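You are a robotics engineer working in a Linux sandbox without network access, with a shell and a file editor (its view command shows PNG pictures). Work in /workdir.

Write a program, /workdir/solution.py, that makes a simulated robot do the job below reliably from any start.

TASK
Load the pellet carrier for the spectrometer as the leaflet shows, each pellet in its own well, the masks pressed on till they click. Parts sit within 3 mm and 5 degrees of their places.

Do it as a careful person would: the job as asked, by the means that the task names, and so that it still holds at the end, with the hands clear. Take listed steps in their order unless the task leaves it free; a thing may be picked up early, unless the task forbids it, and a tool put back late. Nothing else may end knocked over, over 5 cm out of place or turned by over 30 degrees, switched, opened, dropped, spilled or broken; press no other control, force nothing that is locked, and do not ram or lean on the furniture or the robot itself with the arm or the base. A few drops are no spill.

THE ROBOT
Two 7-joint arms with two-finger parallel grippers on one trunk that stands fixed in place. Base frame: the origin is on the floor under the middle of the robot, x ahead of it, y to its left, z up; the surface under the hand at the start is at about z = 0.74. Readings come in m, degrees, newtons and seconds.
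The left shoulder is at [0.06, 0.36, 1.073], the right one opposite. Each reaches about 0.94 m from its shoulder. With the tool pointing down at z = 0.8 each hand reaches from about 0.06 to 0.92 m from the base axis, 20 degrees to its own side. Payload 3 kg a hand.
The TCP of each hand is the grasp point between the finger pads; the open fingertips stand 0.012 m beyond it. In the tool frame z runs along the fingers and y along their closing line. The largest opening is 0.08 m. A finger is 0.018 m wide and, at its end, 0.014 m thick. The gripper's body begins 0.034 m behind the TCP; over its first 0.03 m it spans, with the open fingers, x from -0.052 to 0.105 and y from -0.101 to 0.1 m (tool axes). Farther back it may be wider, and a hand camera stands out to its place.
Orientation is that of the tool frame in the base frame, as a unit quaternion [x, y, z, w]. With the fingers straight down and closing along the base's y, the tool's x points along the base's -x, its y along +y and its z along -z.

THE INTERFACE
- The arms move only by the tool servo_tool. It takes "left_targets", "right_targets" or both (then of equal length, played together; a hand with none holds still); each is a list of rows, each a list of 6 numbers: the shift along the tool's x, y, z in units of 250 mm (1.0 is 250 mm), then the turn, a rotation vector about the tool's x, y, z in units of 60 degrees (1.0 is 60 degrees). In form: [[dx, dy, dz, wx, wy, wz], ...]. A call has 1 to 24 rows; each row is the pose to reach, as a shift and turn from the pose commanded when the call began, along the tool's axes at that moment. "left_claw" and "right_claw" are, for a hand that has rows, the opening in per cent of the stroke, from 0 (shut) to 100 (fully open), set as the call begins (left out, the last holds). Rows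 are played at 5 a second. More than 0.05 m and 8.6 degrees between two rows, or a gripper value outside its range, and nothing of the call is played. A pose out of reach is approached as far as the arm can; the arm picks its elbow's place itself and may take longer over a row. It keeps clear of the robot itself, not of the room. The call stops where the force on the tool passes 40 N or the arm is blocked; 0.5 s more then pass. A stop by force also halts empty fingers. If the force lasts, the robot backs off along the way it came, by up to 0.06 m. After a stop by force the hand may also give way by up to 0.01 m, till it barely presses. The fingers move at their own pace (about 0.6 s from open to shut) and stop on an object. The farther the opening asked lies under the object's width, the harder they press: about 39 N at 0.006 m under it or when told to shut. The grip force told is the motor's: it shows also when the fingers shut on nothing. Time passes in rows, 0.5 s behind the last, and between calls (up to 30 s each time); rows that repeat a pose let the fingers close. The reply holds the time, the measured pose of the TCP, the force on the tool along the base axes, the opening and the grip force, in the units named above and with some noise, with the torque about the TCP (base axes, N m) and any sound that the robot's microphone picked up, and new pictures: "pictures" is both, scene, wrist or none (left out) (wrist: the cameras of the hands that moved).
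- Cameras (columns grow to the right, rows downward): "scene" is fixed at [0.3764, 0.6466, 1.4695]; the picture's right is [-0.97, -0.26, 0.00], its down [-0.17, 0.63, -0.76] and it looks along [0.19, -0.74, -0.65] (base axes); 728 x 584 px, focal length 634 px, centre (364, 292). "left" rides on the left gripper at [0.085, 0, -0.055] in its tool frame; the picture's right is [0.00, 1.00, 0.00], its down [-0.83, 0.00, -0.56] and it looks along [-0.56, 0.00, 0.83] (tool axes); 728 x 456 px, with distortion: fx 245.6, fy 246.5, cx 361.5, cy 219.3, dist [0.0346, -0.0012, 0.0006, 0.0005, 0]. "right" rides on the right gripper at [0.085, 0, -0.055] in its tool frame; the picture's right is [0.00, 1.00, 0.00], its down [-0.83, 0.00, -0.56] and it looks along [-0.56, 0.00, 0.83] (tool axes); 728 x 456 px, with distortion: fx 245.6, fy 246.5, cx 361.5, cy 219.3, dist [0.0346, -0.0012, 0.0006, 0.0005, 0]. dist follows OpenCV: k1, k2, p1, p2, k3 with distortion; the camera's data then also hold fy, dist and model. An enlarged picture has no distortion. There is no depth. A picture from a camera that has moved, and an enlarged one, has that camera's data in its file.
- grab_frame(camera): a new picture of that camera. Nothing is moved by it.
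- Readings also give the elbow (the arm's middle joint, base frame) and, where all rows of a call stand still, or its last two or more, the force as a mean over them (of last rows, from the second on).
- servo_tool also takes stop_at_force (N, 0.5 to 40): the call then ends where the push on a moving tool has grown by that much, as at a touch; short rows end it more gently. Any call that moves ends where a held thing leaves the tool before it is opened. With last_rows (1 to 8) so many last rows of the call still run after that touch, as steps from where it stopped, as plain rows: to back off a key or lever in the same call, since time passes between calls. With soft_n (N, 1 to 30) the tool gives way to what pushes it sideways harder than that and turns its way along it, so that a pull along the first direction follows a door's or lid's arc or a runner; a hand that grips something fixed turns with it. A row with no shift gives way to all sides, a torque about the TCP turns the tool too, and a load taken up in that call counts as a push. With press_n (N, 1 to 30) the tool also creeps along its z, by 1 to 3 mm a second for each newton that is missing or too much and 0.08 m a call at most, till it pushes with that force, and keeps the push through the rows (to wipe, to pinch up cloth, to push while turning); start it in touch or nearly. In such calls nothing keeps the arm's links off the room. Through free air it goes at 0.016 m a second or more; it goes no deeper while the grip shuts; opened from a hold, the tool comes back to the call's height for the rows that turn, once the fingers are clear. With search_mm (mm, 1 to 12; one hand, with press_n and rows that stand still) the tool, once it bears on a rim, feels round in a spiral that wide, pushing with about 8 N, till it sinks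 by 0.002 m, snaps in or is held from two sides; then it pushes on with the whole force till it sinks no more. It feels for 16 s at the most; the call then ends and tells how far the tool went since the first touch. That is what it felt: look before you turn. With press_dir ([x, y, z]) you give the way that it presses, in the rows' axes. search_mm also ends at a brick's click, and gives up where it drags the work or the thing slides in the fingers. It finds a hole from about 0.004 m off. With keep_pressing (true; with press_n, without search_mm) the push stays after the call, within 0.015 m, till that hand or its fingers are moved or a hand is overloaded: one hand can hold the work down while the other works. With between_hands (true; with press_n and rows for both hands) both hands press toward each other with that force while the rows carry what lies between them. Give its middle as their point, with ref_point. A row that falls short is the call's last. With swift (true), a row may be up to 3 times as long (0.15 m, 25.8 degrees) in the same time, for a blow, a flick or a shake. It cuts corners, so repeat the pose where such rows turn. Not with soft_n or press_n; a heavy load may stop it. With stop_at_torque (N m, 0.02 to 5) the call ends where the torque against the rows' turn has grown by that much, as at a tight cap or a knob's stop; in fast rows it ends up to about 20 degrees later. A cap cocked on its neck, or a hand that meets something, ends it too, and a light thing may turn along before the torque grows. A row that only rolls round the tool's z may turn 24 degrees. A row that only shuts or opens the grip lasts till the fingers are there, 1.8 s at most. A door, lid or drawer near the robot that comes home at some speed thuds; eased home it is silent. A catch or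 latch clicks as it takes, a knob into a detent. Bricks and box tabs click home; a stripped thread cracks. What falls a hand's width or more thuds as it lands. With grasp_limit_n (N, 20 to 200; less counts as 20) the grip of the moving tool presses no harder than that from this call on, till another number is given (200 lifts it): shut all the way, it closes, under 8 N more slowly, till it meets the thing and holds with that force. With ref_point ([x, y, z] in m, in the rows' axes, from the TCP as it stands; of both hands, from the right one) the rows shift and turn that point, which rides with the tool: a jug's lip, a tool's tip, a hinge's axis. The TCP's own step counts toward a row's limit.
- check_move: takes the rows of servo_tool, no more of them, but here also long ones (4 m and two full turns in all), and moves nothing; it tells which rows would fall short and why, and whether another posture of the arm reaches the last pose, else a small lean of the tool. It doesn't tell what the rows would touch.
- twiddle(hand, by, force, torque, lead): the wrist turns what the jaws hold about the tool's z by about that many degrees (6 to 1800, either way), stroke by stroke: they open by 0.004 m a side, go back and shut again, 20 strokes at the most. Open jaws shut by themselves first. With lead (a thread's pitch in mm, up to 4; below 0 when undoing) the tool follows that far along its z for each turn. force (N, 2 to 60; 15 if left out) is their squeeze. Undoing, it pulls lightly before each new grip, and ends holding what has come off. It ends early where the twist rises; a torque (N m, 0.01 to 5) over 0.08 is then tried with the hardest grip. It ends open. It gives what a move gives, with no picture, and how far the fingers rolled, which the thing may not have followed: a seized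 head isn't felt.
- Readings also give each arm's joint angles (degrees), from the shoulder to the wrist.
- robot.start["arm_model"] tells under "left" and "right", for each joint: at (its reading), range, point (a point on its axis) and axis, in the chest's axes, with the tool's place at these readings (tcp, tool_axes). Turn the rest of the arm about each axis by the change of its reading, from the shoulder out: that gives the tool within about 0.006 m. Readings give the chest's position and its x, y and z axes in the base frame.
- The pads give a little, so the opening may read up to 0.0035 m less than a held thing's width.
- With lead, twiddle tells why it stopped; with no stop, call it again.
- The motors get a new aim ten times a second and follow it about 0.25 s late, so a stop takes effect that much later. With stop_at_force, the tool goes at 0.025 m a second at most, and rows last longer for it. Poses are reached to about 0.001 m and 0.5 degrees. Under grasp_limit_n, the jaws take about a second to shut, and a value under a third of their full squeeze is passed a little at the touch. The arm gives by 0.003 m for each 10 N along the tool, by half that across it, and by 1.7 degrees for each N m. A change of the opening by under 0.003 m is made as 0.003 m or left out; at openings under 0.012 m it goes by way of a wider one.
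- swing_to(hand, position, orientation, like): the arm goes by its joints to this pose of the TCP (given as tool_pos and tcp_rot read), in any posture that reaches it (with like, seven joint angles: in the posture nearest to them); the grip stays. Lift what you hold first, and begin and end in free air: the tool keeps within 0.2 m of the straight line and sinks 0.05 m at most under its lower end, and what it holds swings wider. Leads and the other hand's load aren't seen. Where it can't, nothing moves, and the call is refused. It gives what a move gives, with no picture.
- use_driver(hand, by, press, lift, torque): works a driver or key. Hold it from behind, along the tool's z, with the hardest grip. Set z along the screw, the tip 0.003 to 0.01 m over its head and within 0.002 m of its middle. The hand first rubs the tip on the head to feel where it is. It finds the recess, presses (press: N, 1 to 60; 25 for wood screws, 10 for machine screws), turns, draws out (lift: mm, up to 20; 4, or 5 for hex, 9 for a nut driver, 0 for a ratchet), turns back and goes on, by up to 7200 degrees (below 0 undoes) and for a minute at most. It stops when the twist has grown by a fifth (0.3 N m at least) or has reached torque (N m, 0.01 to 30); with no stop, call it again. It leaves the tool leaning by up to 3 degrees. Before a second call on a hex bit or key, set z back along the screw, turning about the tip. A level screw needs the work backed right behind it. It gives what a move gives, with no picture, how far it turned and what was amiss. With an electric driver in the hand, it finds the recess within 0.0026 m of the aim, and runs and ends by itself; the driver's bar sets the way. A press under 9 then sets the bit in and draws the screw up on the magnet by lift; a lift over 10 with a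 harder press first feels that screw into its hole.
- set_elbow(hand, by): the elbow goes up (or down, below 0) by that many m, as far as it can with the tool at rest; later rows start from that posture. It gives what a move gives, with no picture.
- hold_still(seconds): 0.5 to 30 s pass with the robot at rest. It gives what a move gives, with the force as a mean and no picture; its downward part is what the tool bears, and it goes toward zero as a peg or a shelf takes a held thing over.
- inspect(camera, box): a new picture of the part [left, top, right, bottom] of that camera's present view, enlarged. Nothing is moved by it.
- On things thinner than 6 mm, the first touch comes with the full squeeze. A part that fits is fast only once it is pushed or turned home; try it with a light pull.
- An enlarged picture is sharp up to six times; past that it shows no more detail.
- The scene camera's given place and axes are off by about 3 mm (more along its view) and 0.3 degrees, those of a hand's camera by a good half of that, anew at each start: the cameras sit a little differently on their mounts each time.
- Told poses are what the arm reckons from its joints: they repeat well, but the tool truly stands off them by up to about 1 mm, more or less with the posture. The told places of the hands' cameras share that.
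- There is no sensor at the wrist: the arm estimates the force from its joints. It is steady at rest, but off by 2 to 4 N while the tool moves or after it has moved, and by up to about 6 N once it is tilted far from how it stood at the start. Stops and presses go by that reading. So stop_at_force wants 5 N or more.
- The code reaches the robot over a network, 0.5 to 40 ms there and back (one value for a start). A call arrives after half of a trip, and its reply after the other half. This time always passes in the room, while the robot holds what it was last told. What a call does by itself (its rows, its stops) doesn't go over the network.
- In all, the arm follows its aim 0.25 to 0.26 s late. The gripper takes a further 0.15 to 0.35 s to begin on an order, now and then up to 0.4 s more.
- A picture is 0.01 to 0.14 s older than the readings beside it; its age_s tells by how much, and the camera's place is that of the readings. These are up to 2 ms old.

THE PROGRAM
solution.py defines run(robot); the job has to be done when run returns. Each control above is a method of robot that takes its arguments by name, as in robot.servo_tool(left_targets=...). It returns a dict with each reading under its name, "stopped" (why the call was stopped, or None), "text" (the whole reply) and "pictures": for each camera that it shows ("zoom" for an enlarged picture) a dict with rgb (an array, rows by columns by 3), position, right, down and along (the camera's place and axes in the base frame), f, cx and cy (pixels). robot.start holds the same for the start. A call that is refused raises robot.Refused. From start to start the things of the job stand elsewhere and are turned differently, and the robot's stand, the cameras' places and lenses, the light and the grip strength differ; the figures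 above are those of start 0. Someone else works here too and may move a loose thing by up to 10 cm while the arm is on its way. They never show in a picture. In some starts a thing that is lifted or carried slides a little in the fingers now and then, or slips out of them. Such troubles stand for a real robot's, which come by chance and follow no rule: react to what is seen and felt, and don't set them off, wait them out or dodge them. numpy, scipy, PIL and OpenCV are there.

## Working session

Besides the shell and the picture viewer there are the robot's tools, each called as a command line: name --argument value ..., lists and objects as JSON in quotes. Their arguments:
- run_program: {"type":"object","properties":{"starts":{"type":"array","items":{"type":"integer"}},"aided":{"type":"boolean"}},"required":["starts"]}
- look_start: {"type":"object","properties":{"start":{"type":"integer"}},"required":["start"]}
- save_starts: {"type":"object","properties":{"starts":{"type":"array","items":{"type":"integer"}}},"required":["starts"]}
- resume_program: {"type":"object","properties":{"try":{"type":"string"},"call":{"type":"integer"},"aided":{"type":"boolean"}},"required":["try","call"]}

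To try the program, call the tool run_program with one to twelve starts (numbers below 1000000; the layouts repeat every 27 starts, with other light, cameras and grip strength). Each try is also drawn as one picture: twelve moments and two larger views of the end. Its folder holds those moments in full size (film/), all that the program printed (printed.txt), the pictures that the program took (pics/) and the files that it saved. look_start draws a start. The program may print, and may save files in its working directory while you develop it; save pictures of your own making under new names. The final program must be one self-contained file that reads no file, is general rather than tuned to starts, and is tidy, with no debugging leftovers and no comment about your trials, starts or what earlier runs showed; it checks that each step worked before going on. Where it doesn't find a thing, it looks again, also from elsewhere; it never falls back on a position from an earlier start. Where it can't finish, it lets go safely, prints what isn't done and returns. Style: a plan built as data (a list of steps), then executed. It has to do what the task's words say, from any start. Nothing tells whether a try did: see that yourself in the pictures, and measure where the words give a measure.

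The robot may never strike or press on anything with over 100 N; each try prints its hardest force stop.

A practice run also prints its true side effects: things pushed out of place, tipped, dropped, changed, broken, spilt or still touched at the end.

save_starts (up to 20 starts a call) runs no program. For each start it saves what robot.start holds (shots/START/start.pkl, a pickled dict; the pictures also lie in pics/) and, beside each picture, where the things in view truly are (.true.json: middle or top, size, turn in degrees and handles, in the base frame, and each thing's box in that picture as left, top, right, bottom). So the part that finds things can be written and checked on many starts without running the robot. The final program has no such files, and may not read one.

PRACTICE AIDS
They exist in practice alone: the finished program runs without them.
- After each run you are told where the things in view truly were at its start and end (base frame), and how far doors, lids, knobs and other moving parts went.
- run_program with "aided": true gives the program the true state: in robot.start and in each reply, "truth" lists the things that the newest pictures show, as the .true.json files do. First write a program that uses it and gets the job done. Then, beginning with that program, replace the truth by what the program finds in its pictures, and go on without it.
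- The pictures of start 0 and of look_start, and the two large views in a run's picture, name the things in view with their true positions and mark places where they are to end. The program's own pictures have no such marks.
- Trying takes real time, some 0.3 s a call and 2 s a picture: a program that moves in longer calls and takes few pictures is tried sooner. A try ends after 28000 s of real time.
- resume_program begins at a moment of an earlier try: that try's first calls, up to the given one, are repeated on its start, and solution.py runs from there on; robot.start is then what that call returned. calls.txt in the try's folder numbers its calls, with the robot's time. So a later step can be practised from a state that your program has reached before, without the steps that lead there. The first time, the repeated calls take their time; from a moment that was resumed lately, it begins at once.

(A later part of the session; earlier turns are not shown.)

```bash
cd /workdir && cat src/c_find.py src/d_hand.py
```

```text
# ------------------------------------------------------------------- finding

@dataclass
class Carrier:
    """The foot of each of its wells, as last seen."""
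    wells: dict

    @property
    def middle(self):
        return np.mean(list(self.wells.values()), axis=0)

    @property
    def along(self):
        """The level direction from well 1 to well 5."""
        return unit(sum((number - 3) * foot for number, foot in self.wells.items()))

    def distance(self, points):
        """How far these points are from its body and grip."""
        axes = np.array([self.along, np.cross(UP, self.along), UP])
        local = (points - self.middle) @ axes.T
        return np.minimum(*(box_distance(local, low, high) for low, high in CARRIER_BOXES))


@dataclass
class Leaflet:
    """A sheet that leans back from its foot line; its prop stands behind it."""
    middle: np.ndarray
    back: np.ndarray
    half_width: float

    def distance(self, points):
        lean = np.radians(LEAFLET_LEAN)
        offset = points - self.middle
        behind, beside = offset @ self.back, np.abs(offset @ np.cross(UP, self.back))
        outside = np.stack([offset[..., 2] * np.sin(lean) - behind * np.cos(lean),
                            offset[..., 2] - LEAFLET_SLANT * np.cos(lean),
                            beside - self.half_width], axis=-1)
        return norm(outside.clip(0), axis=-1) + outside.max(axis=-1).clip(None, 0)

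    def hides(self, point, eye):
        return bool((self.distance(np.linspace(point, eye, 60)) < 0).any())


def box_distance(points, low, high):
    """The distance of points from a box; below zero inside of it."""
    outside = np.maximum(np.array(low) - points, points - np.array(high))
    return norm(outside.clip(0), axis=-1) + outside.max(axis=-1).clip(None, 0)


def table_grey(views):
    return np.median(np.concatenate([view.rgb[::4, ::4].reshape(-1, 3) for view in views]), axis=0)


def footprint(view):
    """The patch of the table that a wide view shows well enough."""
    ahead = view.axes[2] / -view.axes[2, 2] * (view.origin[2] - TABLE_Z)
    return Grid(view.origin + ahead * 0.8, 0.36)


def gathered(found, within):
    """Sightings of one thing merged into one that has all their support; the best first."""
    groups = []
    for part in sorted(found, key=lambda part: -part.support):
        group = next((g for g in groups if apart(g[0].foot, part.foot) < within), None)
        if group is None:
            groups.append([part])
        else:
            group.append(part)
    merged = [replace(group[0], foot=np.median([part.foot for part in group], axis=0),
                      support=sum(part.support for part in group)) for group in groups]
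    return sorted(merged, key=lambda part: -part.support)


def find_carrier(views):
    """A row of rings on black, one pitch apart, with the blue grip at one end; or None."""
    found = []
    for view, (shape, least) in product(views, ((WELL, 0.42), (HOLDER, 0.33), (MASK, 0.5))):
        for ring in sightings(view, footprint(view), shape, least, SEAT[shape]):
            top = view.colours(Placed(WELL, at_height(ring.foot, 0)), *WELL.face)
            if len(top) > 48 and np.percentile(top.max(axis=1) / view.grey.max(), 25) < 0.7:
                found.append(ring)
    rings = gathered(found, 6 * MM)
    feet = np.array([at_height(ring.foot, 0) for ring in rings])
    best, carrier = 0.0, None
    for (first, last), (low, high) in product(permutations(feet, 2), combinations(WELLS, 2)):
        if high - low < 2 or abs(apart(first, last) - (high - low) * WELL_PITCH) > 7 * MM:
            continue
        row = first + np.outer(np.array(WELLS) - low, unit(last - first)) * WELL_PITCH
        misses = norm(feet - row[:, None], axis=2)
        seen, nearest = misses.min(axis=1) < 6 * MM, misses.argmin(axis=1)
        if seen.sum() < 3:
            continue
        candidate = Carrier(dict(zip(WELLS, np.where(seen[:, None], feet[nearest], row))))
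        grip = Placed(WELL, candidate.middle - GRIP_MIDDLE * candidate.along)
        patches = [(view.colours(grip, 0, 4 * MM, GRIP_HEIGHT), view.grey) for view in views]
        blue = sum(colour_name(np.median(patch, axis=0), grey) == "blue" for patch, grey in patches if len(patch))
        score = sum(rings[index].support for index in nearest[seen]) + blue
        if blue and score > best:
            best, carrier = score, candidate
    return carrier


def find_leaflets(views, carrier):
    """The leaflets behind the carrier, by the long lines where table turns to paper."""
    grid = Grid(carrier.middle + [0.25, 0, 0], np.array([0.17, 0.75]))
    votes, looks = np.zeros(grid.size), np.zeros(grid.size)
    for view in views:
        image = cv2.blur(view.plan_view(grid, 0.0), (3, 3)) / view.grey
        before, after = np.roll(image, 5, axis=0), np.roll(image, -5, axis=0)
        seen = (np.roll(image, 9, axis=0).min(axis=2) > 0) & (np.roll(image, -9, axis=0).min(axis=2) > 0)
        paper = (after[..., 0] > 1.25 * before[..., 0]) & (before.min(axis=2) > 0.5)
        votes += cv2.dilate(np.uint8(seen & paper), np.ones((3, 1), np.uint8)) * seen
        looks += seen
    line = np.uint8(votes > 0.6 * np.maximum(looks, 1))
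    line = cv2.morphologyEx(line, cv2.MORPH_CLOSE, np.ones((1, 15), np.uint8))
    line = cv2.morphologyEx(line, cv2.MORPH_OPEN, np.ones((1, 45), np.uint8))
    count, labels = cv2.connectedComponents(line)
    leaflets = []
    for label in range(1, count):
        x, y = (grid.low + np.argwhere(labels == label) * MM).T
        if np.ptp(y) > 0.12:
            slope, offset = np.polyfit(y, x, 1)
            middle = (y.min() + y.max()) / 2
            leaflets.append(Leaflet(np.array([slope * middle + offset, middle, TABLE_Z]),
                                    heading(-np.degrees(np.arctan(slope))), np.ptp(y) / 2))
    leaflets.sort(key=lambda leaflet: -leaflet.half_width)
    return [leaflet for leaflet in leaflets if abs(leaflet.middle[0] - leaflets[0].middle[0]) < 0.06]


def recognise(view, part):
    """The kind of part that the colours of a sighting on the table speak for, or None."""
    shape = part.shape
    face = view.colours(part, *shape.face)
    around = view.colours(part, shape.radius + 5 * MM, shape.radius + 14 * MM, 0.0, [part])
    if len(face) < 90 or len(around) < 30:
        return None
    table = np.median(around, axis=0)
    if not 0.55 < table.mean() / view.grey.mean() < 1.3:
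        return None
    colour = colour_name(np.median(face, axis=0), table)
    middle = np.median(view.colours(part, MM, 8 * MM, shape.height)) / np.median(face)
    if shape is MASK:
        return "mask" if colour in ("brass", "orange") and part.support > 0.48 else None
    if shape is SPACER:
        return "spacer" if colour == "white" and middle < 0.7 and part.support > 0.5 else None
    if np.percentile(around.sum(axis=1), 92) > 1.3 * table.sum():
        return None
    if shape is HOLDER:
        return "holder" if colour == "white" else None
    low, high = np.percentile(face.sum(axis=1), [5, 95])
    plain = high - low < 0.06 * high + 12
    return colour if plain and colour in PELLET_ORDER and part.support > 0.37 else None


def find_parts(views, carrier, leaflets):
    """The parts that stand upright on the table; the plainest shapes claim their places first."""
    parts = []
    for shape in (MASK, SPACER, PELLET, HOLDER):
        found = []
        for view in views:
            for part in sightings(view, footprint(view), shape, 0.33):
                if (carrier.distance(part.foot) > 12 * MM
                        and not any(leaflet.hides(part.foot, view.origin) for leaflet in leaflets)):
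                    part.kind = recognise(view, part)
                    found += [part] if part.kind else []
        for part in gathered(found, 10 * MM):
            if all(apart(part.foot, other.foot) > 37 * MM for other in parts):
                parts.append(part)
    return parts


def unexplained(views, carrier, distance):
    """The places round the carrier where the views have edges, but `distance` knows of nothing."""
    grid = Grid(carrier.middle + [0.05, 0, 0], np.array([0.33, 0.41]))
    edges, looks = np.zeros(grid.size), np.zeros(grid.size)
    for view in views:
        image = view.plan_view(grid, 0.01)
        seen = cv2.erode(image[..., 0].clip(0, 1), np.ones((9, 9), np.uint8))
        edges += norm(edge_field(image, 1.5), axis=2) * seen if seen.any() else 0
        looks += seen
    density = cv2.GaussianBlur(edges / np.maximum(looks, 1), (0, 0), 12)
    peaks = np.argwhere((density == maximum_filter(density, 51)) & (density > 1.25 * np.median(density[looks > 0])))
    return [place for place in map(grid.place, peaks) if distance(place[None]) > 15 * MM]


# -------------------------------------------- finding a part that has fallen

SEARCH_RADIUS = 0.09


def discs_at_edges(view, radius, place, blur, random, count=120000):
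    """Centres and normals of discs round a place, at random, each touching an edge of the picture."""
    edges = view.edges(blur)
    cells = np.argwhere(norm(edges, axis=2) > 0.55)
    cells = cells[random.integers(len(cells), size=count)]
    angle = np.arctan2(*edges[tuple(cells.T)].T[::-1]) / 2
    rays = unit(np.c_[(cells[:, ::-1] - view.centre) / view.focal, np.ones(count)] @ view.axes)
    across = np.cross(rays, np.c_[-np.sin(angle), np.cos(angle), np.zeros(count)] @ view.axes)
    heights = TABLE_Z + random.uniform(0.0, 0.07, count)
    points = view.origin + rays * ((heights - view.origin[2]) / rays[:, 2])[:, None]
    normals = unit(unit(random.normal(size=(count, 3))) + 0.7 * UP)
    centres = points + random.choice([-radius, radius], (count, 1)) * unit(np.cross(normals, np.cross(normals, across)))
    fair = (np.sum(normals * rays, axis=1) < -0.25) & (norm((centres - place)[:, :2], axis=1) < SEARCH_RADIUS)
    return centres[fair][:30000], normals[fair][:30000]


def disc_support(views, rings, centres, normals, blur):
    """How well the views that these discs face have edges along their rings."""
    points, tangents = circles(rings, 14)
    turned = frames(normals).transpose(0, 2, 1)
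    total, weight = 0.0, 0.5
    for view in views:
        facing = np.clip(5 * np.sum(normals * unit(view.origin - centres), axis=1), 0, 1)
        total += facing * view.agreement(centres[:, None] + points @ turned, tangents @ turned, blur).mean(axis=1)
        weight += facing
    return total / weight


def best_apart(centres, normals, support, cell, count):
    """The best discs, no two of them from one cell of this size and of like slope."""
    order = np.argsort(-support)
    keys = np.round(np.c_[centres / cell, normals * 0.012 / cell])[order]
    order = order[np.sort(np.unique(keys, axis=0, return_index=True)[1])[:count]]
    return centres[order], normals[order]


def find_tumbled(views, shape, place, known, end):
    """Poses that a part may have near a place, by the rings of its top (end 1) or its foot (end -1)."""
    level = shape.height * (end > 0)
    rings = (shape.edges[np.abs(shape.edges[:, 1] - level) < 1.5 * MM] - [0, level]) * [1, end]
    blur, random = 1.5 * views[0].coarse_blur(place), np.random.default_rng(0)
    found = []
    for view in views:
        centres, normals = discs_at_edges(view, rings[0, 0], place, blur, random)
        centres, normals = best_apart(centres, normals, disc_support([view], rings, centres, normals, blur), 4 * MM, 300)
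        depths = view.origin + np.linspace(0.88, 1.12, 17)[:, None, None] * (centres - view.origin)
        best = np.argmax([disc_support(views, rings, layer, normals, blur) for layer in depths], axis=0)
        found.append(np.c_[depths[best, np.arange(len(best))], normals])
    centres, normals = np.hsplit(np.concatenate(found), 2)
    for step, cell, count in ((1.5, 3, 500), (1.2, 3, 300), (1.0, 4, 150), (0.7, 6, 60), (0.5, 12, 25)):
        nudges = random.normal(size=(2, 16, *centres.shape)) * step * MM
        nudges[:, 0] = 0
        centres, normals = np.vstack(centres + nudges[0]), np.vstack(unit(normals + nudges[1] / shape.radius))
        centres, normals = best_apart(centres, normals, disc_support(views, rings, centres, normals, blur),
                                      cell * MM, count)
    guesses = [Placed(shape, centre - level * normal, frames(end * normal)) for centre, normal in zip(centres, normals)]
    guesses = [guess for guess in guesses if not sunk_into(guess, known)][:6]
    return [fit(views, guess, (1.5, 1.5, 2), (4, 4), known) for guess in guesses]


def sunk_into(part, others):
    """Whether a part in this pose would lie partly within the table or one of the others."""
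    shape = part.shape
    points = circles([(shape.radius - 1.5 * MM, z) for z in np.linspace(3 * MM, shape.height - 3 * MM, 3)], 16)[0]
    points = part.foot + points @ part.axes.T
    inside = np.any([points[:, 2] < TABLE_Z, *(other.contains(points) for other in others)], axis=0)
    return inside.mean() > 0.15


def possible_kinds(views, part, end):
    """The kinds of part that the colour of this end of a fallen part allows."""
    shape = part.shape
    face = shape.face if end > 0 else (shape.radius - 1.7 * MM, shape.radius - 0.7 * MM, 0.0)
    colours = np.concatenate([view.colours(part, *face, [part]) / view.grey for view in views])
    colour = colour_name(np.median(colours, axis=0), 1.0) if len(colours) else None
    if shape is MASK:
        return ["mask"] * (colour in ("brass", "orange"))
    if shape is PELLET and end > 0:
        return ["white" if colour == "grey" and part.lean > 15 else colour]
    return (list(PELLET_ORDER) if shape is PELLET else [shape.name]) * (colour in ("white", "grey", "black"))


# ----------------------------------------------------------------- the hands

STROKE = 80 * MM
FINGERTIP, FINGER_HALF_WIDTH = 12 * MM, 9 * MM
FINGER_BOX = np.array([(-10, 0.5, -40), (10, 24, 12)]) * MM
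ARM_SPAN, WRIST_OFFSET, TOOL_LENGTH = 0.719, 0.088, 0.207
TRAVEL, SURVEY_HEIGHT = 0.09, 0.29
GUARD_N = 8
# The joint angles at rest: the elbow up and every joint far from its ends.
REST_JOINTS = [-40, -15, 0, 145, 0, 52, -40]


def lattice(xs, ys, zs):
    return np.array(list(product(xs, ys, zs)), float) * MM


# Points on the gripper's body, the box at its back, its camera and the wrist, in the tool frame.
HAND_BODY = np.concatenate([
    lattice((-19, 0, 19), np.linspace(-102, 102, 21), [-35]),
    lattice((-22, 22), np.linspace(-104, 104, 15), (-60, -85, -112)),
    lattice((-54, -38), (-17, 0, 17), (-45, -65, -85)),
    lattice((73, 93), (-17, 0, 17), [-50]), lattice((50, 80, 109), (-17, 17), (-68, -86)),
    circles([(0.046, -0.108), (0.093, -0.135), (0.06, -0.18), (0.06, -0.25)], 16)[0]])
WRIST_BALL = circles([(0.02, -0.06), (0.045, -0.045), (0.062, -0.01)], 10)[0]


def finger_points(opening):
    """Points on both fingers, which thicken towards the body, in the tool frame."""
    return np.concatenate([
        lattice((-9.5, 0, 9.5), side * (opening / MM / 2 + np.array([0, 0.5, 1]) * (17 - z / 4)), [z])
        for side, z in product((1, -1), (12, 4, -4, -12, -20, -28))])


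@dataclass
class Pose:
    """The TCP's place. At yaw 0 the camera is on the robot's side; a tilt raises the camera."""
    position: np.ndarray
    yaw: float
    tilt: float = 0.0

    @cached_property
    def axes(self):
        return Rotation.from_euler("yz", [180 + self.tilt, self.yaw], degrees=True).as_matrix()

    @property
    def camera_side(self):
        return -heading(self.yaw)

    @property
    def tip_drop(self):
        """How far the fingertips' lowest corner lies under the TCP."""
        tilt = np.radians(self.tilt)
        return FINGERTIP * np.cos(tilt) + FINGER_HALF_WIDTH * abs(np.sin(tilt))

    def at(self, height):
        return replace(self, position=at_height(self.position, height))

    def moved(self, shift):
        return replace(self, position=self.position + shift)

    def steps_to(self, other, stride):
        """The poses on the straight way to another pose, which is the last of them."""
        shift, yaw, tilt = other.position - self.position, other.yaw - self.yaw, other.tilt - self.tilt
        count = int(max(norm(shift) / stride, np.hypot(yaw, tilt) / 7.5)) + 1
        return [Pose(self.position + k * shift, self.yaw + k * yaw, self.tilt + k * tilt)
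                for k in np.arange(1, count + 1) / count]


class Hand:
    """One arm with its gripper and camera."""

    def __init__(self, robot, side):
        start = robot.start
        self.robot, self.side = robot, side
        self.sign = 1 if side == "left" else -1
        self.shoulder = (np.array(start["chest position"])
                         + np.array(start["arm_model"][side]["point"][1]) @ np.array(start["chest axes"]))
        self.rest = Pose(at_height([0.40, self.sign * 0.64], SURVEY_HEIGHT), 0.0)
        self.held, self.clicked = None, False
        self.note(start)
        self.lens = start["pictures"][side]
        self.eye = (self.lens["position"] - self.pose.position) @ self.axes
        self.eye_axes = np.array([self.lens[k] for k in ("right", "down", "along")]) @ self.axes
        self.mount, self.calibrated = np.zeros(6), False
        self.grey = None

    def note(self, reply):
        """Take in the readings of a reply; the last joint tells how far the yaw has wound."""
        position = np.array(reply[self.side + "_tool_pos"])
        self.axes = Rotation.from_quat(reply[self.side + "_tcp_rot"]).as_matrix()
        wound = self.outward(position) + self.sign * reply[self.side + "_joint angles"][-1]
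        self.pose = Pose(position, wound + wrapped(bearing(self.axes[:, 1]) - 90 - wound),
                         np.degrees(np.arctan2(self.axes[2, 0], -self.axes[2, 2])))
        self.gap = reply[self.side + "_finger_gap"]
        self.stopped = reply.get("stopped")
        self.clicked |= any(sound in str(reply.get("heard")) for sound in ("snap", "click"))

    @property
    def resting(self):
        return apart(self.pose.position, self.rest.position) < 0.02

    def outward(self, point):
        return bearing(point - self.shoulder)

    def turn(self, pose):
        """The yaw of a pose against the arm's direction, counted alike for both arms."""
        return self.sign * (pose.yaw - self.outward(pose.position))

    def wrist(self, pose):
        """The middle of the wrist, which stands off the tool's axis towards the shoulder."""
        along = pose.axes[:, 2]
        flange = pose.position - TOOL_LENGTH * along
        back = np.cross(along, np.cross(self.shoulder - flange, along))
        return flange + WRIST_OFFSET * back / norm(back)

    def spare_reach(self, pose):
        """How much farther the arm could stretch; below zero where the pose is out of its range."""
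        least = -207 if pose.tilt > 20 else -198
        if not least < self.turn(pose) < 102:
            return -1.0
        stretch = norm(self.wrist(pose) - self.shoulder)
        return min(ARM_SPAN - stretch, stretch - 0.22 - 0.0045 * abs(pose.tilt))

    def body(self, pose):
        """Points on the hand and the wrist at this pose."""
        return np.concatenate([pose.position + HAND_BODY @ pose.axes.T, self.wrist(pose) + WRIST_BALL])

    def play(self, poses, opening=None, **options):
        """Play poses as the rows of one call; True if it got to the last of them."""
        rows = [np.r_[(pose.position - self.pose.position) @ self.axes / 0.25,
                      Rotation.from_matrix(self.axes.T @ pose.axes).as_rotvec(degrees=True) / 60].tolist()
                for pose in poses]
        if opening is not None:
            options[self.side + "_claw"] = float(np.clip(100 * opening / STROKE, 0, 100))
        self.note(self.robot.servo_tool(**{self.side + "_targets": rows}, **options))
        if self.held and self.gap < 2 * self.held.shape.radius - 8 * MM:
            raise Setback(f"the {self.held.shape.name} has slipped out of the fingers")
        askew = Rotation.from_matrix(self.axes.T @ poses[-1].axes).magnitude()
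        return not self.stopped and norm(self.pose.position - poses[-1].position) < 6 * MM and askew < np.radians(3)

    def follow(self, *waypoints, stride=0.04, opening=None, **options):
        """Go straight from one waypoint to the next and settle; True if it got there."""
        poses = [pose for start, end in zip((self.pose, *waypoints), waypoints)
                 for pose in start.steps_to(end, stride)] + [waypoints[-1]]
        return all(self.play(self.pose.steps_to(poses[k], 0.045) + poses[k + 1:k + 20], opening, **options)
                   for k in range(0, len(poses), 20))

    def swing_to_rest(self):
        """Go to the resting pose by the joints, which brings the elbow back up."""
        self.note(self.robot.swing_to(hand=self.side, position=self.rest.position.tolist(), like=REST_JOINTS,
                                      orientation=Rotation.from_matrix(self.rest.axes).as_quat().tolist()))

    def feel(self, *waypoints, stride=5 * MM):
        """Like follow, but slowly, and stopping at a touch."""
        return self.follow(*waypoints, stride=stride, stop_at_force=GUARD_N)

    def set_fingers(self, opening):
        """Open or shut the fingers where the hand is, and wait till they stand."""
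        self.play([self.pose] * 2, opening)
        for _ in range(4):
            before = self.gap
            self.play([self.pose])
            if abs(self.gap - before) < 0.7 * MM:
                break

    def grips(self, shape):
        return abs(self.gap - 2 * shape.radius + MM) < 2.5 * MM

    def take(self, part):
        """Note that the fingers have shut on this part, which centres it between them."""
        normal = unit(self.axes.T @ part.axes[:, 2] * [1, 0, 1])
        middle = (part.middle - self.pose.position) @ self.axes * [1, 0, 1]
        axes = np.array([np.cross([0, -1, 0], normal), [0, -1, 0], normal]).T
        self.held = replace(part, foot=middle - part.shape.height / 2 * normal, axes=axes)
        self.clicked = False

    def to_tool(self, part):
        return replace(part, foot=(part.foot - self.pose.position) @ self.axes, axes=self.axes.T @ part.axes)

    def to_base(self, part):
        return replace(part, foot=self.pose.position + self.axes @ part.foot, axes=self.axes @ part.axes)

    def view(self, box):
        """An enlarged picture of this part of the camera's view."""
        picture = self.robot.inspect(camera=self.side, box=[int(round(edge)) for edge in box])
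        position, axes, gap = self.pose.position, self.axes, self.gap

        def hides(points, eye):
            rays = (np.linspace(points, eye, 60) - position) @ axes
            rays[..., 1] = np.abs(rays[..., 1]) - gap / 2
            return (box_distance(rays, *FINGER_BOX) < 0).any(axis=0)

        return View(picture["pictures"]["zoom"], self.mount, hides, self.grey)

    def look_around(self):
        """The middle of the camera's view, clear of the fingers."""
        rows, columns = self.lens["rgb"].shape[:2]
        return self.view([0.187 * columns, 0, 0.813 * columns, 0.625 * rows])

    def look_at(self, point, radius):
        x, y, depth = self.eye_axes @ ((point - self.pose.position) @ self.axes - self.eye)
        ray = np.array([x, y]) / depth
        middle = [self.lens["cx"], self.lens["cy"]] + self.lens["f"] * ray * (1 + self.lens["dist"][0] * ray @ ray)
        half = self.lens["f"] * radius / depth * np.sqrt(1 + ray @ ray) * np.array([1.6, 1.0])
        size = self.lens["rgb"].shape[1::-1]
        return self.view([*np.clip(middle - half, 0, size), *np.clip(middle + half, 0, size)])

    def calibrate(self, views, sighted):
        """Set the camera's mount so that all views put the sighted thing in one place; the misfit."""
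        seen = [view.axes @ (part.top - view.origin) for view, part in zip(views, sighted)]
        top = at_height(np.mean([part.top for part in sighted], axis=0), sighted[0].shape.height)

        def misfits(trial):
            errors = [trial[:3] / (2 * MM), trial[3:6] / np.radians(0.2), trial[8:] / MM]
            for view, point in zip(views, seen):
                view.remount(trial[:6])
                told = view.axes @ (top + trial[6:] - view.origin)
                errors += [(told[:2] / told[2] * point[2] - point[:2]) / (0.2 * MM),
                           [(norm(told) - norm(point)) / (0.4 * MM)]]
            return np.concatenate(errors)

        result = least_squares(misfits, np.zeros(9), x_scale=MM)
        self.mount = result.x[:6]
        return float(np.abs(result.fun).max())
```

```bash
cd /workdir && cat src/e_plan.py
```

```text
# ------------------------------------------------------------------ planning

# How high over a part's foot the fingertips grip it, so that they stay clear when it is loaded.
TIP_HEIGHT = {HOLDER: 13.5 * MM, SPACER: 10 * MM, PELLET: 7 * MM, MASK: 4 * MM}
# Tilts of the tool, each with the turns from the arm's direction at which it gives more reach.
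TILTS = {0: range(-195, 100, 10),
         **{tilt: range(-205, -120, 5) for tilt in (15, 25, 35, 43, 50)},
         **{tilt: range(-70, 71, 10) for tilt in (-15, -25, -32)}}
ANY_TURN = range(-190, 86, 5)
PLAY = 8 * MM
LOOK_BACK = 35 * MM
# Nothing is set down nearer to the robot than this, for the table ends there.
NEAR_EDGE = 0.40
# The kind given to a part that has fallen and is to be stood on the table before it is used.
STRAY = "stray"


def upright_tilt(axis):
    """The tool's tilt at which a part stands upright whose axis is this in the tool frame."""
    return np.degrees(np.arctan2(axis[0], -axis[2]))


def laying_tilt(axis):
    """The tilt to set such a part down with, upright or else on its side, and the lean that is left."""
    upright = upright_tilt(axis)
    for lean in (0, 90, -90):
        if -47 < wrapped(upright + lean) < 65:
            tilt = np.clip(wrapped(upright + lean), min(TILTS), max(TILTS))
            return tilt, abs(wrapped(tilt - upright))
    return 0.0, abs(upright)


@dataclass
class Grasp:
    """A way to take a part. `aside` (-1, 0, 1) sets the wide open hand off to one side; `raised` up."""
    hand: Hand
    yaw: float
    tilt: float
    aside: int = 0
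    raised: float = 0.0
    risk: float = 0.0

    def opening(self, part):
        return STROKE if self.aside else 2 * (part.shape.radius + PLAY)

    def pose(self, part):
        pose, shape = Pose(part.middle, self.yaw, self.tilt), part.shape
        tip = TIP_HEIGHT[shape] / 2 + MM if self.tilt else TIP_HEIGHT[shape]
        under_middle = shape.height / 2 - tip + 6 * MM * np.sin(np.radians(part.lean)) - self.raised
        short = 9 * MM * np.sin(np.radians(self.tilt))
        beside = self.aside * (STROKE / 2 - shape.radius - 4 * MM)
        return pose.moved((pose.tip_drop - under_middle) * UP - short * pose.camera_side + beside * pose.axes[:, 1])


def viewpoint(point, yaw):
    """The pose from which the camera sees this point past whatever the fingers hold."""
    return Pose(at_height(point, TRAVEL) + LOOK_BACK * heading(yaw), yaw)


def loading_pose(held, foot, yaw):
    """The pose at which a held part stands upright with its foot at this point."""
    pose = Pose(foot, yaw, upright_tilt(held.axes[:, 2]))
    return pose.moved(-pose.axes @ held.foot)


def laying_pose(held, spot, yaw):
    """The pose at which a held part, or else a fingertip, comes to the table at this spot."""
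    pose = Pose(spot, yaw, laying_tilt(held.axes[:, 2])[0])
    rise = abs(pose.axes[2] @ held.axes[:, 2])
    middle = held.shape.height / 2 * rise + held.shape.radius * np.sqrt(max(0, 1 - rise ** 2))
    pose = pose.moved(middle * UP - pose.axes @ held.middle)
    return pose.at(max(pose.position[2] - TABLE_Z, pose.tip_drop + 1.5 * MM))


class Bench:
    """What is known to be on the table, and the grasps and ways that it leaves free."""

    def __init__(self):
        self.carrier = None
        self.leaflets = []
        self.loose = []
        self.loaded = {well: [] for well in WELLS}
        self.failed = []

    def seat(self, shape, well):
        """A shape at its place in a well."""
        return Placed(shape, self.carrier.wells[well] + SEAT[shape] * UP)

    def stack(self, well):
        """The well and the parts in it, from the bottom up."""
        return [self.seat(shape, well) for shape in (WELL, *self.loaded[well])]

    def locate(self, views, well):
        """Measure a well anew by its uppermost part, then more finely by its holder; False if unseen."""
        for level, shift in ((len(self.loaded[well]), (10, 10, 3)), (min(1, len(self.loaded[well])), (1.2, 1.2, 2.5))):
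            stack = self.stack(well)
            found = fit(views, stack.pop(level), shift, others=stack)
            if found.support < LEAST_SUPPORT:
                return False
            self.carrier.wells[well] = at_height(found.foot, 0)
        return True

    def distance(self, points, but=None):
        """How near these points come to anything on the table."""
        parts = self.loose + [part for well in WELLS for part in self.stack(well)[1:]]
        low = points[points[:, 2] < TABLE_Z + 0.09]
        nearest = [thing.distance(points).min() for thing in (self.carrier, *self.leaflets)]
        return min(nearest + [part.distance(low).min(initial=1.0) for part in parts if part is not but])

    def room(self, hand, pose, opening, but=None):
        """The least distance between the hand at this pose and anything else."""
        body = hand.body(pose)
        fingers = pose.position + finger_points(opening) @ pose.axes.T
        return min(self.distance(np.concatenate([body, fingers]), but), body[:, 2].min() - TABLE_Z + 2 * MM)

    def rate(self, part, grasp):
        """How risky a grasp is; infinite where it can't be done."""
        hand, pose = grasp.hand, grasp.pose(part)
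        axis = pose.axes.T @ part.axes[:, 2]
        lean = laying_tilt(axis)[1]
        spare = min(hand.spare_reach(pose), hand.spare_reach(pose.at(TRAVEL)))
        if spare < MM or abs(axis[1]) > 0.25 or lean > max(15, part.lean - 50):
            return np.inf
        room = self.room(hand, pose, grasp.opening(part))
        if part.kind == STRAY:
            room = min(room, self.room(hand, pose, 2 * part.shape.radius, part) + 5 * MM)
        if room < -3 * MM:
            return np.inf
        tried = sum(8 + 24 * (hand is other and abs(pose.yaw - bad.yaw) < 12 and abs(pose.tilt - bad.tilt) < 5)
                    for other, bad in self.failed if apart(pose.position, bad.position) < 12 * MM)
        awkward = (0.2 * abs(grasp.tilt) + 0.01 * abs(hand.turn(pose) + 90) + 3 * grasp.raised / MM
                   + 50 * abs(axis[1]) + 0.5 * abs(wrapped(2 * lean) / 2 if lean < 45 else lean - 90))
        return 4 * max(0, PLAY - room) / MM + max(0, 14 - spare / MM) + awkward + tried

    def grasps(self, part, hands, tilts, offsets=((0, 0),)):
        """The grasps that reach a part, the safest first."""
        found = []
        for hand, tilt, offset in product(hands, tilts, offsets):
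            for turn in sorted({*ANY_TURN, *TILTS[tilt]}) if part.lean > 8 else TILTS[tilt]:
                grasp = Grasp(hand, hand.outward(part.foot) + hand.sign * turn, tilt, *offset)
                grasp.risk = self.rate(part, grasp)
                found += [grasp] if grasp.risk < np.inf else []
        return sorted(found, key=lambda grasp: grasp.risk)

    def best_grasp(self, part, hands):
        """The safest grasp, upright if that is safe enough; or None."""
        found = []
        last_resorts = [(1, 0), (-1, 0)] + [(0, 2.5 * MM)] * (part.kind == STRAY)
        for tilts, offsets, good in (([0], [(0, 0)], 3), (TILTS, [(0, 0)], 22), (TILTS, last_resorts, 0)):
            found = sorted(found + self.grasps(part, hands, tilts, offsets), key=lambda grasp: grasp.risk)
            if found and found[0].risk < good:
                break
        return found[0] if found else None

    def loading_yaw(self, hand, well):
        """The yaw, with the fingers across the carrier, at which a hand loads a well; or None."""
        place = self.carrier.wells[well]
        for turn, half_turns in product((0, 15, -15, 30, -30), range(-2, 3)):
            yaw = bearing(self.carrier.along) + 180 * half_turns + turn
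            poses = (Pose(at_height(place, 0.035), yaw), viewpoint(place, yaw))
            if (min(hand.spare_reach(pose) for pose in poses) > 12 * MM
                    and self.room(hand, poses[1], STROKE) > PLAY):
                return yaw
        return None

    def free_spots(self, hand, loaders):
        """Places, nearest first, where a hand can put its part down for a loader; with its pose there."""
        shape, here = hand.held.shape, hand.pose
        tilt, lean = laying_tilt(hand.held.axes[:, 2])
        turns = {*ANY_TURN, *TILTS[min(TILTS, key=lambda listed: abs(listed - tilt))]}
        clear, farthest = (22 * MM, 0.76) if lean < 45 else (45 * MM, 0.6)
        spots = [self.carrier.middle + [x, y, 0]
                 for x, y in product(np.arange(-0.22, 0.17, 0.02), np.arange(-0.3, 0.31, 0.02))]
        for spot in sorted(spots, key=lambda spot: apart(spot, here.position)):
            if (spot[0] < NEAR_EDGE or all(apart(spot, loader.shoulder) > farthest for loader in loaders)
                    or self.distance(spot[None] + 10 * MM * UP) < shape.radius + clear):
                continue
            there = Placed(shape, spot, kind=hand.held.kind)
            take = self.grasps(there, loaders, [0])
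            yaws = [hand.outward(spot) + hand.sign * turn for turn in turns] if take and take[0].risk < 4 else []
            for yaw in sorted(yaws, key=lambda yaw: abs(yaw - here.yaw)):
                pose = laying_pose(hand.held, spot, yaw)
                if (min(hand.spare_reach(pose), hand.spare_reach(pose.at(TRAVEL))) > 10 * MM
                        and self.room(hand, pose, 2 * (shape.radius + PLAY)) > 5 * MM):
                    yield there, pose
                    break

    def lookouts(self, hand, place):
        """Poses from which a hand sees a place from several sides, drawn back where they must be."""
        poses = []
        for turn in (80, -10, -100, -190):
            yaw = hand.outward(place) + hand.sign * turn
            options = [Pose(at_height(place, 0.15) - [back, 0, 0], yaw) for back in (0, 0.04, 0.08, 0.12)]
            poses += [pose for pose in options
                      if hand.spare_reach(pose) > 10 * MM and self.room(hand, pose, STROKE) > 2 * PLAY][:1]
        return poses

    def route(self, hand, goal):
        """Waypoints to a pose: straight if that is clear, else drawing back at either end."""
        start = hand.pose

        def margin(pose):
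            return min(self.room(hand, pose, STROKE) - PLAY, hand.spare_reach(pose) - 5 * MM, 0)

        def worst(waypoints):
            return min(margin(pose) for a, b in zip((start, *waypoints), waypoints)
                       for pose in a.steps_to(b, 0.02))

        enough = min(margin(start), margin(goal)) - MM
        routes = []
        for first, last in sorted(product((0, 0.06, 0.12, 0.2), repeat=2), key=sum):
            bends = [pose.moved([-back, 0, 0]) for pose, back in ((start, first), (goal, last)) if back]
            routes.append((worst([*bends, goal]), [*bends, goal]))
            if routes[-1][0] >= enough:
                break
        return max(routes, key=lambda route: route[0])[1]
```

```bash
cd /workdir && cat src/f_job.py
```

```text
# ------------------------------------------------------------------- the job

@dataclass
class Step:
    """Put a part of this kind into this well."""
    shape: Shape
    kind: str
    well: int

    def __str__(self):
        name = f"{self.kind} pellet" if self.shape is PELLET else self.kind
        return f"{name} in well {self.well}"


PLAN = [
    *(Step(HOLDER, "holder", well) for well in WELLS),
    *(Step(SPACER, "spacer", well) for well in WELLS),
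    *(Step(PELLET, colour, well) for colour, well in zip(PELLET_ORDER, WELLS)),
    *(Step(MASK, "mask", well) for well in WELLS),
]

SURVEY_STOPS = {"left": [(0.42, 0.33), (0.42, 0.05), (0.68, 0.05), (0.68, 0.33)],
                "right": [(0.42, -0.45), (0.42, -0.2), (0.68, -0.2), (0.68, -0.45)]}
SURVEY_SHIFTS = [(0, 0), (-0.04, 0.06), (0.03, -0.06)]
PRESS_N = (20, 25, 30)
ATTEMPTS = 12


class Job:
    """Carries out a plan. `doubts` are the places where a part was lost or did not sit as it should."""

    def __init__(self, robot, plan):
        self.hands = [Hand(robot, "left"), Hand(robot, "right")]
        self.mishaps = (Setback, robot.Refused)
        self.bench = Bench()
        self.pending = list(plan)
        self.doubts = []
        self.clicked = set()
        self.shaken = True

    # Moving about

    def go(self, hand, goal, opening=None):
        waypoints = self.bench.route(hand, goal) if self.bench.carrier else [goal]
        if not hand.follow(*waypoints, opening=opening):
            raise Setback(f"the {hand.side} hand did not get to its goal ({hand.stopped or 'it fell short'})")

    def travel(self, hand, goal, opening=None):
        """Bring a hand to a pose above the things, with the other hand out of its way."""
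        for other in self.hands:
            if other is not hand:
                self.park(other)
        self.go(hand, goal, opening)

    def rise(self, hand):
        """Straight up to the travelling height."""
        for _ in range(3):
            if hand.pose.position[2] < TABLE_Z + TRAVEL - 5 * MM:
                hand.follow(hand.pose.at(TRAVEL), stride=0.02)

    def park(self, hand):
        """Take an empty hand up and aside, and from there by its joints to its rest."""
        if not hand.resting:
            self.rise(hand)
            aside = Pose(at_height([0.54, hand.sign * 0.46], SURVEY_HEIGHT), 0.0)
            hand.follow(*self.bench.route(hand, aside) if self.bench.carrier else [aside], opening=STROKE)
            if hand.pose.position[2] < TABLE_Z + TRAVEL + 0.08:
                raise Setback(f"the {hand.side} hand did not get clear of the table")
            hand.swing_to_rest()

    # Looking

    def sight(self, hand, guess, shift, turn=(0, 0), others=()):
        """Where a thing is that should be within `shift` mm and `turn` degrees of a guess; or None."""
        found = fit([hand.look_at(guess.middle, guess.shape.radius + 0.018)], guess, shift, turn, others)
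        return found if found.support > LEAST_SUPPORT else None

    def sight_held(self, hand):
        """Measure anew how the held part sits in the fingers; it is returned in the base frame."""
        found = hand.grips(hand.held.shape) and self.sight(hand, hand.to_base(hand.held), (7, 1, 12), (2, 16))
        if not found:
            raise Setback(f"the {hand.held.shape.name} is not in the fingers as it was taken")
        hand.held = hand.to_tool(found)
        return found

    def calibrate(self, hand):
        """Find how the camera sits on the hand, by looking at one empty well from four sides."""
        foot = min(self.bench.carrier.wells.values(), key=lambda foot: apart(foot, hand.shoulder))
        well, views, sighted = Placed(WELL, foot), [], []
        for turn in (80, -10, -100, -190):
            self.travel(hand, viewpoint(foot, hand.outward(foot) + hand.sign * turn), STROKE)
            views.append(hand.look_at(well.top, 0.045))
            sighted.append(fit(views[-1:], well, (10, 10, 4)))
            if sighted[-1].support < LEAST_SUPPORT:
                raise Setback("the well to calibrate on is not where it was")
        if hand.calibrate(views, sighted) > 5:
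            raise Setback("the views of the well do not agree")
        hand.calibrated = True

    def survey(self, shift):
        """Pictures of the whole table."""
        views = []
        for hand in self.hands:
            own = []
            for stop in SURVEY_STOPS[hand.side]:
                self.travel(hand, Pose(at_height(np.add(stop, shift), SURVEY_HEIGHT), 0.0), STROKE)
                own.append(hand.look_around())
            hand.grey = table_grey(own)
            for view in own:
                view.grey = hand.grey
            views += own
        return views

    def missing(self):
        """The kinds of part that are still needed but not known to stand on the table."""
        return Counter(step.kind for step in self.pending) - Counter(part.kind for part in self.bench.loose)

    def take_stock(self):
        """Find everything anew, from other places too if need be; it ends early at a fallen part."""
        bench, views = self.bench, []
        for shift in SURVEY_SHIFTS:
            views += self.survey(shift)
            carrier = find_carrier(views)
            if carrier is None:
                continue
            before, bench.carrier = bench.loose, carrier
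            bench.leaflets = find_leaflets(views, carrier) or bench.leaflets
            bench.loose = find_parts(views, carrier, bench.leaflets)
            for hand in self.hands:
                if not hand.calibrated:
                    self.calibrate(hand)
            for place in self.places_to_search(views):
                if self.search(place, before):
                    return
            if bench.leaflets and not self.missing():
                return
        if bench.carrier is None:
            raise Setback("the carrier is nowhere to be seen")

    def places_to_search(self, views):
        """The places in doubt, then, while a part is missing, others where it may lie."""
        bench = self.bench
        last = self.doubts[-1] if self.doubts else bench.carrier.middle
        while self.doubts:
            yield self.doubts.pop()
        if self.missing():
            places = [bench.carrier.wells[well] for well in (1, 3, 5)] + unexplained(views, bench.carrier, bench.distance)
            for place in sorted(places, key=lambda place: apart(place, last))[:8]:
                if self.missing():
                    yield place

    def search(self, place, before):
        """Look closely at a place. True if a fallen part lies there, which is added to the loose ones."""
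        bench, place = self.bench, at_height(place, 0.025)
        hand, poses = max(((hand, bench.lookouts(hand, place)) for hand in self.hands),
                          key=lambda option: len(option[1]) - apart(option[0].shoulder, place))
        views = []
        for pose in poses:
            self.travel(hand, pose, STROKE)
            views.append(hand.look_at(place, SEARCH_RADIUS))
        if len(views) < 2:
            return False
        near = [part for part in bench.loose if apart(part.foot, place) < SEARCH_RADIUS - 0.015]
        checked = [fit(views, part, (6, 6, 1)) for part in near]
        bench.loose = [part for part in bench.loose if part not in near] + [
            part for part in checked if part.support > SURE_SUPPORT]
        for well, foot in list(bench.carrier.wells.items()):
            if apart(foot, place) < SEARCH_RADIUS:
                bench.locate(views, well)
        while part := self.find_missing(views, place):
            if not self.count_in(part):
                covered = [old for old in before if old.kind != STRAY and apart(old.foot, part.foot) < 0.06
                           and all(apart(old.foot, new.foot) > 0.02 for new in bench.loose)]
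                bench.loose += [replace(old, kind="covered") for old in covered if not sunk_into(old, [part])]
                bench.loose.append(replace(part, kind=STRAY))
                self.doubts.append(place)
                return True
        return False

    def find_missing(self, views, place):
        """The missing part that these views show best, right way up if there is such; or None."""
        bench, missing = self.bench, self.missing()
        known = [part for part in bench.loose + [part for well in WELLS for part in bench.stack(well)]
                 if apart(part.foot, place) < SEARCH_RADIUS + 0.07]
        for end, least in ((1, SURE_SUPPORT), (-1, SURE_SUPPORT + 0.08)):
            found = [replace(part, kind=kind)
                     for shape in PARTS if any(step.shape is shape and missing[step.kind] for step in self.pending)
                     for part in find_tumbled(views, shape, place, known, end)
                     if part.support > least and all(leaflet.distance(part.middle) > 0 for leaflet in bench.leaflets)
                     for kind in possible_kinds(views, part, end) if missing[kind]]
            if found:
                return max(found, key=lambda part: part.support)
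        return None

    def count_in(self, part):
        """If a part that was found lies in a place meant for it, finish its step there."""
        for step in self.pending:
            if step.kind == part.kind and self.is_due(step) and is_seated(part, self.bench.seat(step.shape, step.well)):
                if step.shape is MASK and step.well not in self.clicked:
                    self.press_lying(part, step.well)
                self.finish(step)
                return True
        return False

    # Handling

    def choose(self, kind, loaders):
        """A part of this kind and the grasp for it; parts that a loader can take upright come first."""
        bench, options = self.bench, []
        for part in bench.loose:
            for hands in (loaders, self.hands) if part.kind == kind else ():
                grasp = bench.best_grasp(part, hands)
                if grasp:
                    direct = grasp.hand in loaders and grasp.tilt == 0
                    ahead = (part.foot - bench.carrier.middle) @ bench.carrier.along
                    options.append((grasp.risk + 12 * (not direct) + 10 * ahead + grasp.hand.resting, part, grasp))
        if not options:
            raise Setback(f"no {kind} part is in sight and in reach")
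        return min(options, key=lambda option: option[0])[1:]

    def look_again(self, hand, part, shift):
        """Check that a part on the table stands within `shift` mm of its place, and measure it anew."""
        if part.kind != STRAY:
            found = self.sight(hand, part, (shift + 2, shift + 2, 1.5))
            if found is None or apart(found.foot, part.foot) > shift * MM:
                raise Setback(f"the {part.shape.name} is not where it was")
            part.foot = found.foot

    def grip(self, part, grasp):
        """Shut the fingers on a part, where it lies."""
        hand, name = grasp.hand, part.shape.name
        self.bench.failed.append((hand, grasp.pose(part)))
        self.doubts.append(part.middle)
        self.travel(hand, grasp.pose(part).at(TRAVEL), grasp.opening(part))
        self.look_again(hand, part, 9)
        pose = grasp.pose(part)
        if not hand.feel(pose.at(TRAVEL - 0.01), pose) or norm(hand.pose.position - pose.position) > 2.5 * MM:
            raise Setback(f"the fingers did not get down round the {name}")
        self.look_again(hand, part, 3)
        hand.set_fingers(0.0)
        if not hand.grips(part.shape):
            hand.set_fingers(grasp.opening(part))
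            raise Setback(f"the fingers did not shut on the {name}'s width")
        self.bench.failed.pop()
        self.doubts.pop()
        hand.take(part)

    def pick(self, part, grasp):
        self.grip(part, grasp)
        self.bench.loose.remove(part)
        self.rise(grasp.hand)

    def release(self, hand):
        part, hand.held = hand.held, None
        hand.set_fingers(2 * (part.shape.radius + 5 * MM))
        self.rise(hand)

    def set_down(self, hand, loaders):
        """Put the held part on a free spot of the table, within easy reach of a loader."""
        for there, pose in islice(self.bench.free_spots(hand, loaders), 4):
            self.travel(hand, pose.at(TRAVEL))
            hand.feel(pose.moved(12 * MM * UP)) and hand.feel(pose, stride=2.5 * MM)
            if hand.pose.position[2] < pose.position[2] + 13 * MM:
                self.bench.loose.append(there)
                return self.release(hand)
            self.bench.loose.append(replace(there, kind="obstacle"))
            self.rise(hand)
        raise Setback("there is no free spot on the table")

    def lower_into(self, hand, step, yaw):
        """Measure the well and the held part, and bring the part down; True if it went in."""
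        bench, shape = self.bench, step.shape
        foot = bench.carrier.wells[step.well]
        self.travel(hand, viewpoint(foot, yaw))
        if not bench.locate([hand.look_at(at_height(foot, 0.025), 0.048)], step.well):
            raise Setback(f"well {step.well} is not where it was")
        stack, seat = bench.stack(step.well), bench.seat(shape, step.well).foot
        mouth = max(part.top[2] for part in stack)
        rim = stack[0 if shape in (HOLDER, MASK) else 1].top[2]
        above = loading_pose(hand.held, np.r_[seat[:2], mouth + 15 * MM], yaw)
        if not hand.feel(above.at(TRAVEL - 0.005), above):
            return False
        self.sight_held(hand)
        pose = loading_pose(hand.held, seat, yaw)
        short = max(0, rim + MM + pose.tip_drop - pose.position[2])
        if abs(pose.tilt) > 8 or seat[2] + short > mouth - 4 * MM:
            raise Setback(f"the {shape.name} has slid too far in the fingers")
        pose = pose.moved(short * UP)
        hand.feel(pose.at(hand.pose.position[2] - TABLE_Z - 3 * MM), pose, stride=2 * MM)
        found = self.sight_held(hand)
        return (found.foot[2] < min(mouth - 3 * MM, seat[2] + short + 4 * MM)
                and found.lean < 5 and apart(found.foot, seat) < 2.5 * MM)

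    def load(self, hand, step, yaw):
        """Put the held part into its well, and see that it has seated."""
        bench = self.bench
        for _ in range(2):
            if self.lower_into(hand, step, yaw):
                break
            self.rise(hand)
        else:
            self.doubts.append(bench.carrier.wells[step.well])
            raise Setback(f"the {step.shape.name} did not go into its place")
        seat = bench.seat(step.shape, step.well)
        self.doubts.append(seat.foot)
        if step.shape is MASK:
            self.press(hand, step.well)
        else:
            self.release(hand)
        self.travel(hand, viewpoint(seat.foot, yaw))
        found = self.sight(hand, seat, (3, 3, 8), (10, 10), bench.stack(step.well))
        if found is None or not is_seated(found, seat):
            raise Setback(f"the {step.shape.name} has not seated")
        self.doubts.pop()
        self.finish(step)

    def press(self, hand, well):
        """Press the held mask down, harder each time, till it is heard to click; then let it go."""
        for force in PRESS_N:
            if not hand.clicked:
                hand.play([hand.pose] * 8, press_n=force)
        self.release(hand)
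        if not hand.clicked:
            raise Setback("the mask did not click")
        self.clicked.add(well)

    def press_lying(self, mask, well):
        """Press on a mask that lies on its pellet already."""
        grasp = self.bench.best_grasp(mask, self.hands)
        if grasp is None or grasp.tilt:
            raise Setback("the mask can't be reached from above")
        self.grip(replace(mask, kind=STRAY), grasp)
        self.press(grasp.hand, well)

    # Working through the plan

    def is_due(self, step):
        """Whether all that goes under this step's part is in its well."""
        return len(self.bench.loaded[step.well]) == PARTS.index(step.shape)

    def finish(self, step):
        self.bench.loaded[step.well].append(step.shape)
        self.pending.remove(step)

    def empty_hands(self):
        """Put down what a hand still holds, and note where one has lost its part."""
        for hand in self.hands:
            part, hand.held = hand.held, None
            if part:
                hand.set_fingers(0.0)
                if hand.gap > 2 * part.shape.radius - 8 * MM:
                    hand.held = part
                    self.rise(hand)
                    self.set_down(hand, [hand])
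                else:
                    self.doubts.append(hand.pose.position)
            self.rise(hand)

    def advance(self, step):
        """One move towards a step: clear a fallen part away, bring its part nearer, or load it."""
        yaws = {hand: self.bench.loading_yaw(hand, step.well) for hand in self.hands}
        loaders = [hand for hand in self.hands if yaws[hand] is not None]
        stray = any(part.kind == STRAY for part in self.bench.loose)
        part, grasp = self.choose(STRAY if stray else step.kind, loaders)
        self.pick(part, grasp)
        if stray:
            self.set_down(grasp.hand, self.hands)
            self.doubts.append(self.bench.loose[-1].foot)
            self.shaken = True
        elif grasp.tilt or grasp.hand not in loaders:
            self.set_down(grasp.hand, loaders)
        else:
            self.load(grasp.hand, step, yaws[grasp.hand])

    def accomplish(self, step):
        """Work on a step, taking stock after each setback, till it is done or proves hopeless."""
        for _ in range(ATTEMPTS):
            try:
                if self.shaken:
                    self.empty_hands()
                    self.take_stock()
                    self.shaken = False
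                if step not in self.pending or not any(part.kind in (step.kind, STRAY) for part in self.bench.loose):
                    return
                self.advance(step)
            except self.mishaps as mishap:
                print(f"{step}: {mishap}")
                self.shaken = True

    def carry_out(self):
        """Do the steps in their order, leaving a well alone once one of its steps has failed."""
        undone = []
        while self.pending:
            step = self.pending[0]
            self.accomplish(step)
            if step in self.pending:
                undone += [other for other in self.pending if other.well == step.well]
                self.pending = [other for other in self.pending if other.well != step.well]
        return undone

    def clear_hands(self):
        """Let go of everything and take both hands away."""
        for action in (self.empty_hands, *(partial(self.park, hand) for hand in self.hands)):
            try:
                action()
            except self.mishaps as mishap:
                print(f"while clearing the hands: {mishap}")


def run(robot):
    job = Job(robot, PLAN)
    undone = job.carry_out()
    job.clear_hands()
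    print("Not done: " + ", ".join(map(str, undone)) if undone else "The carrier is loaded.")
```

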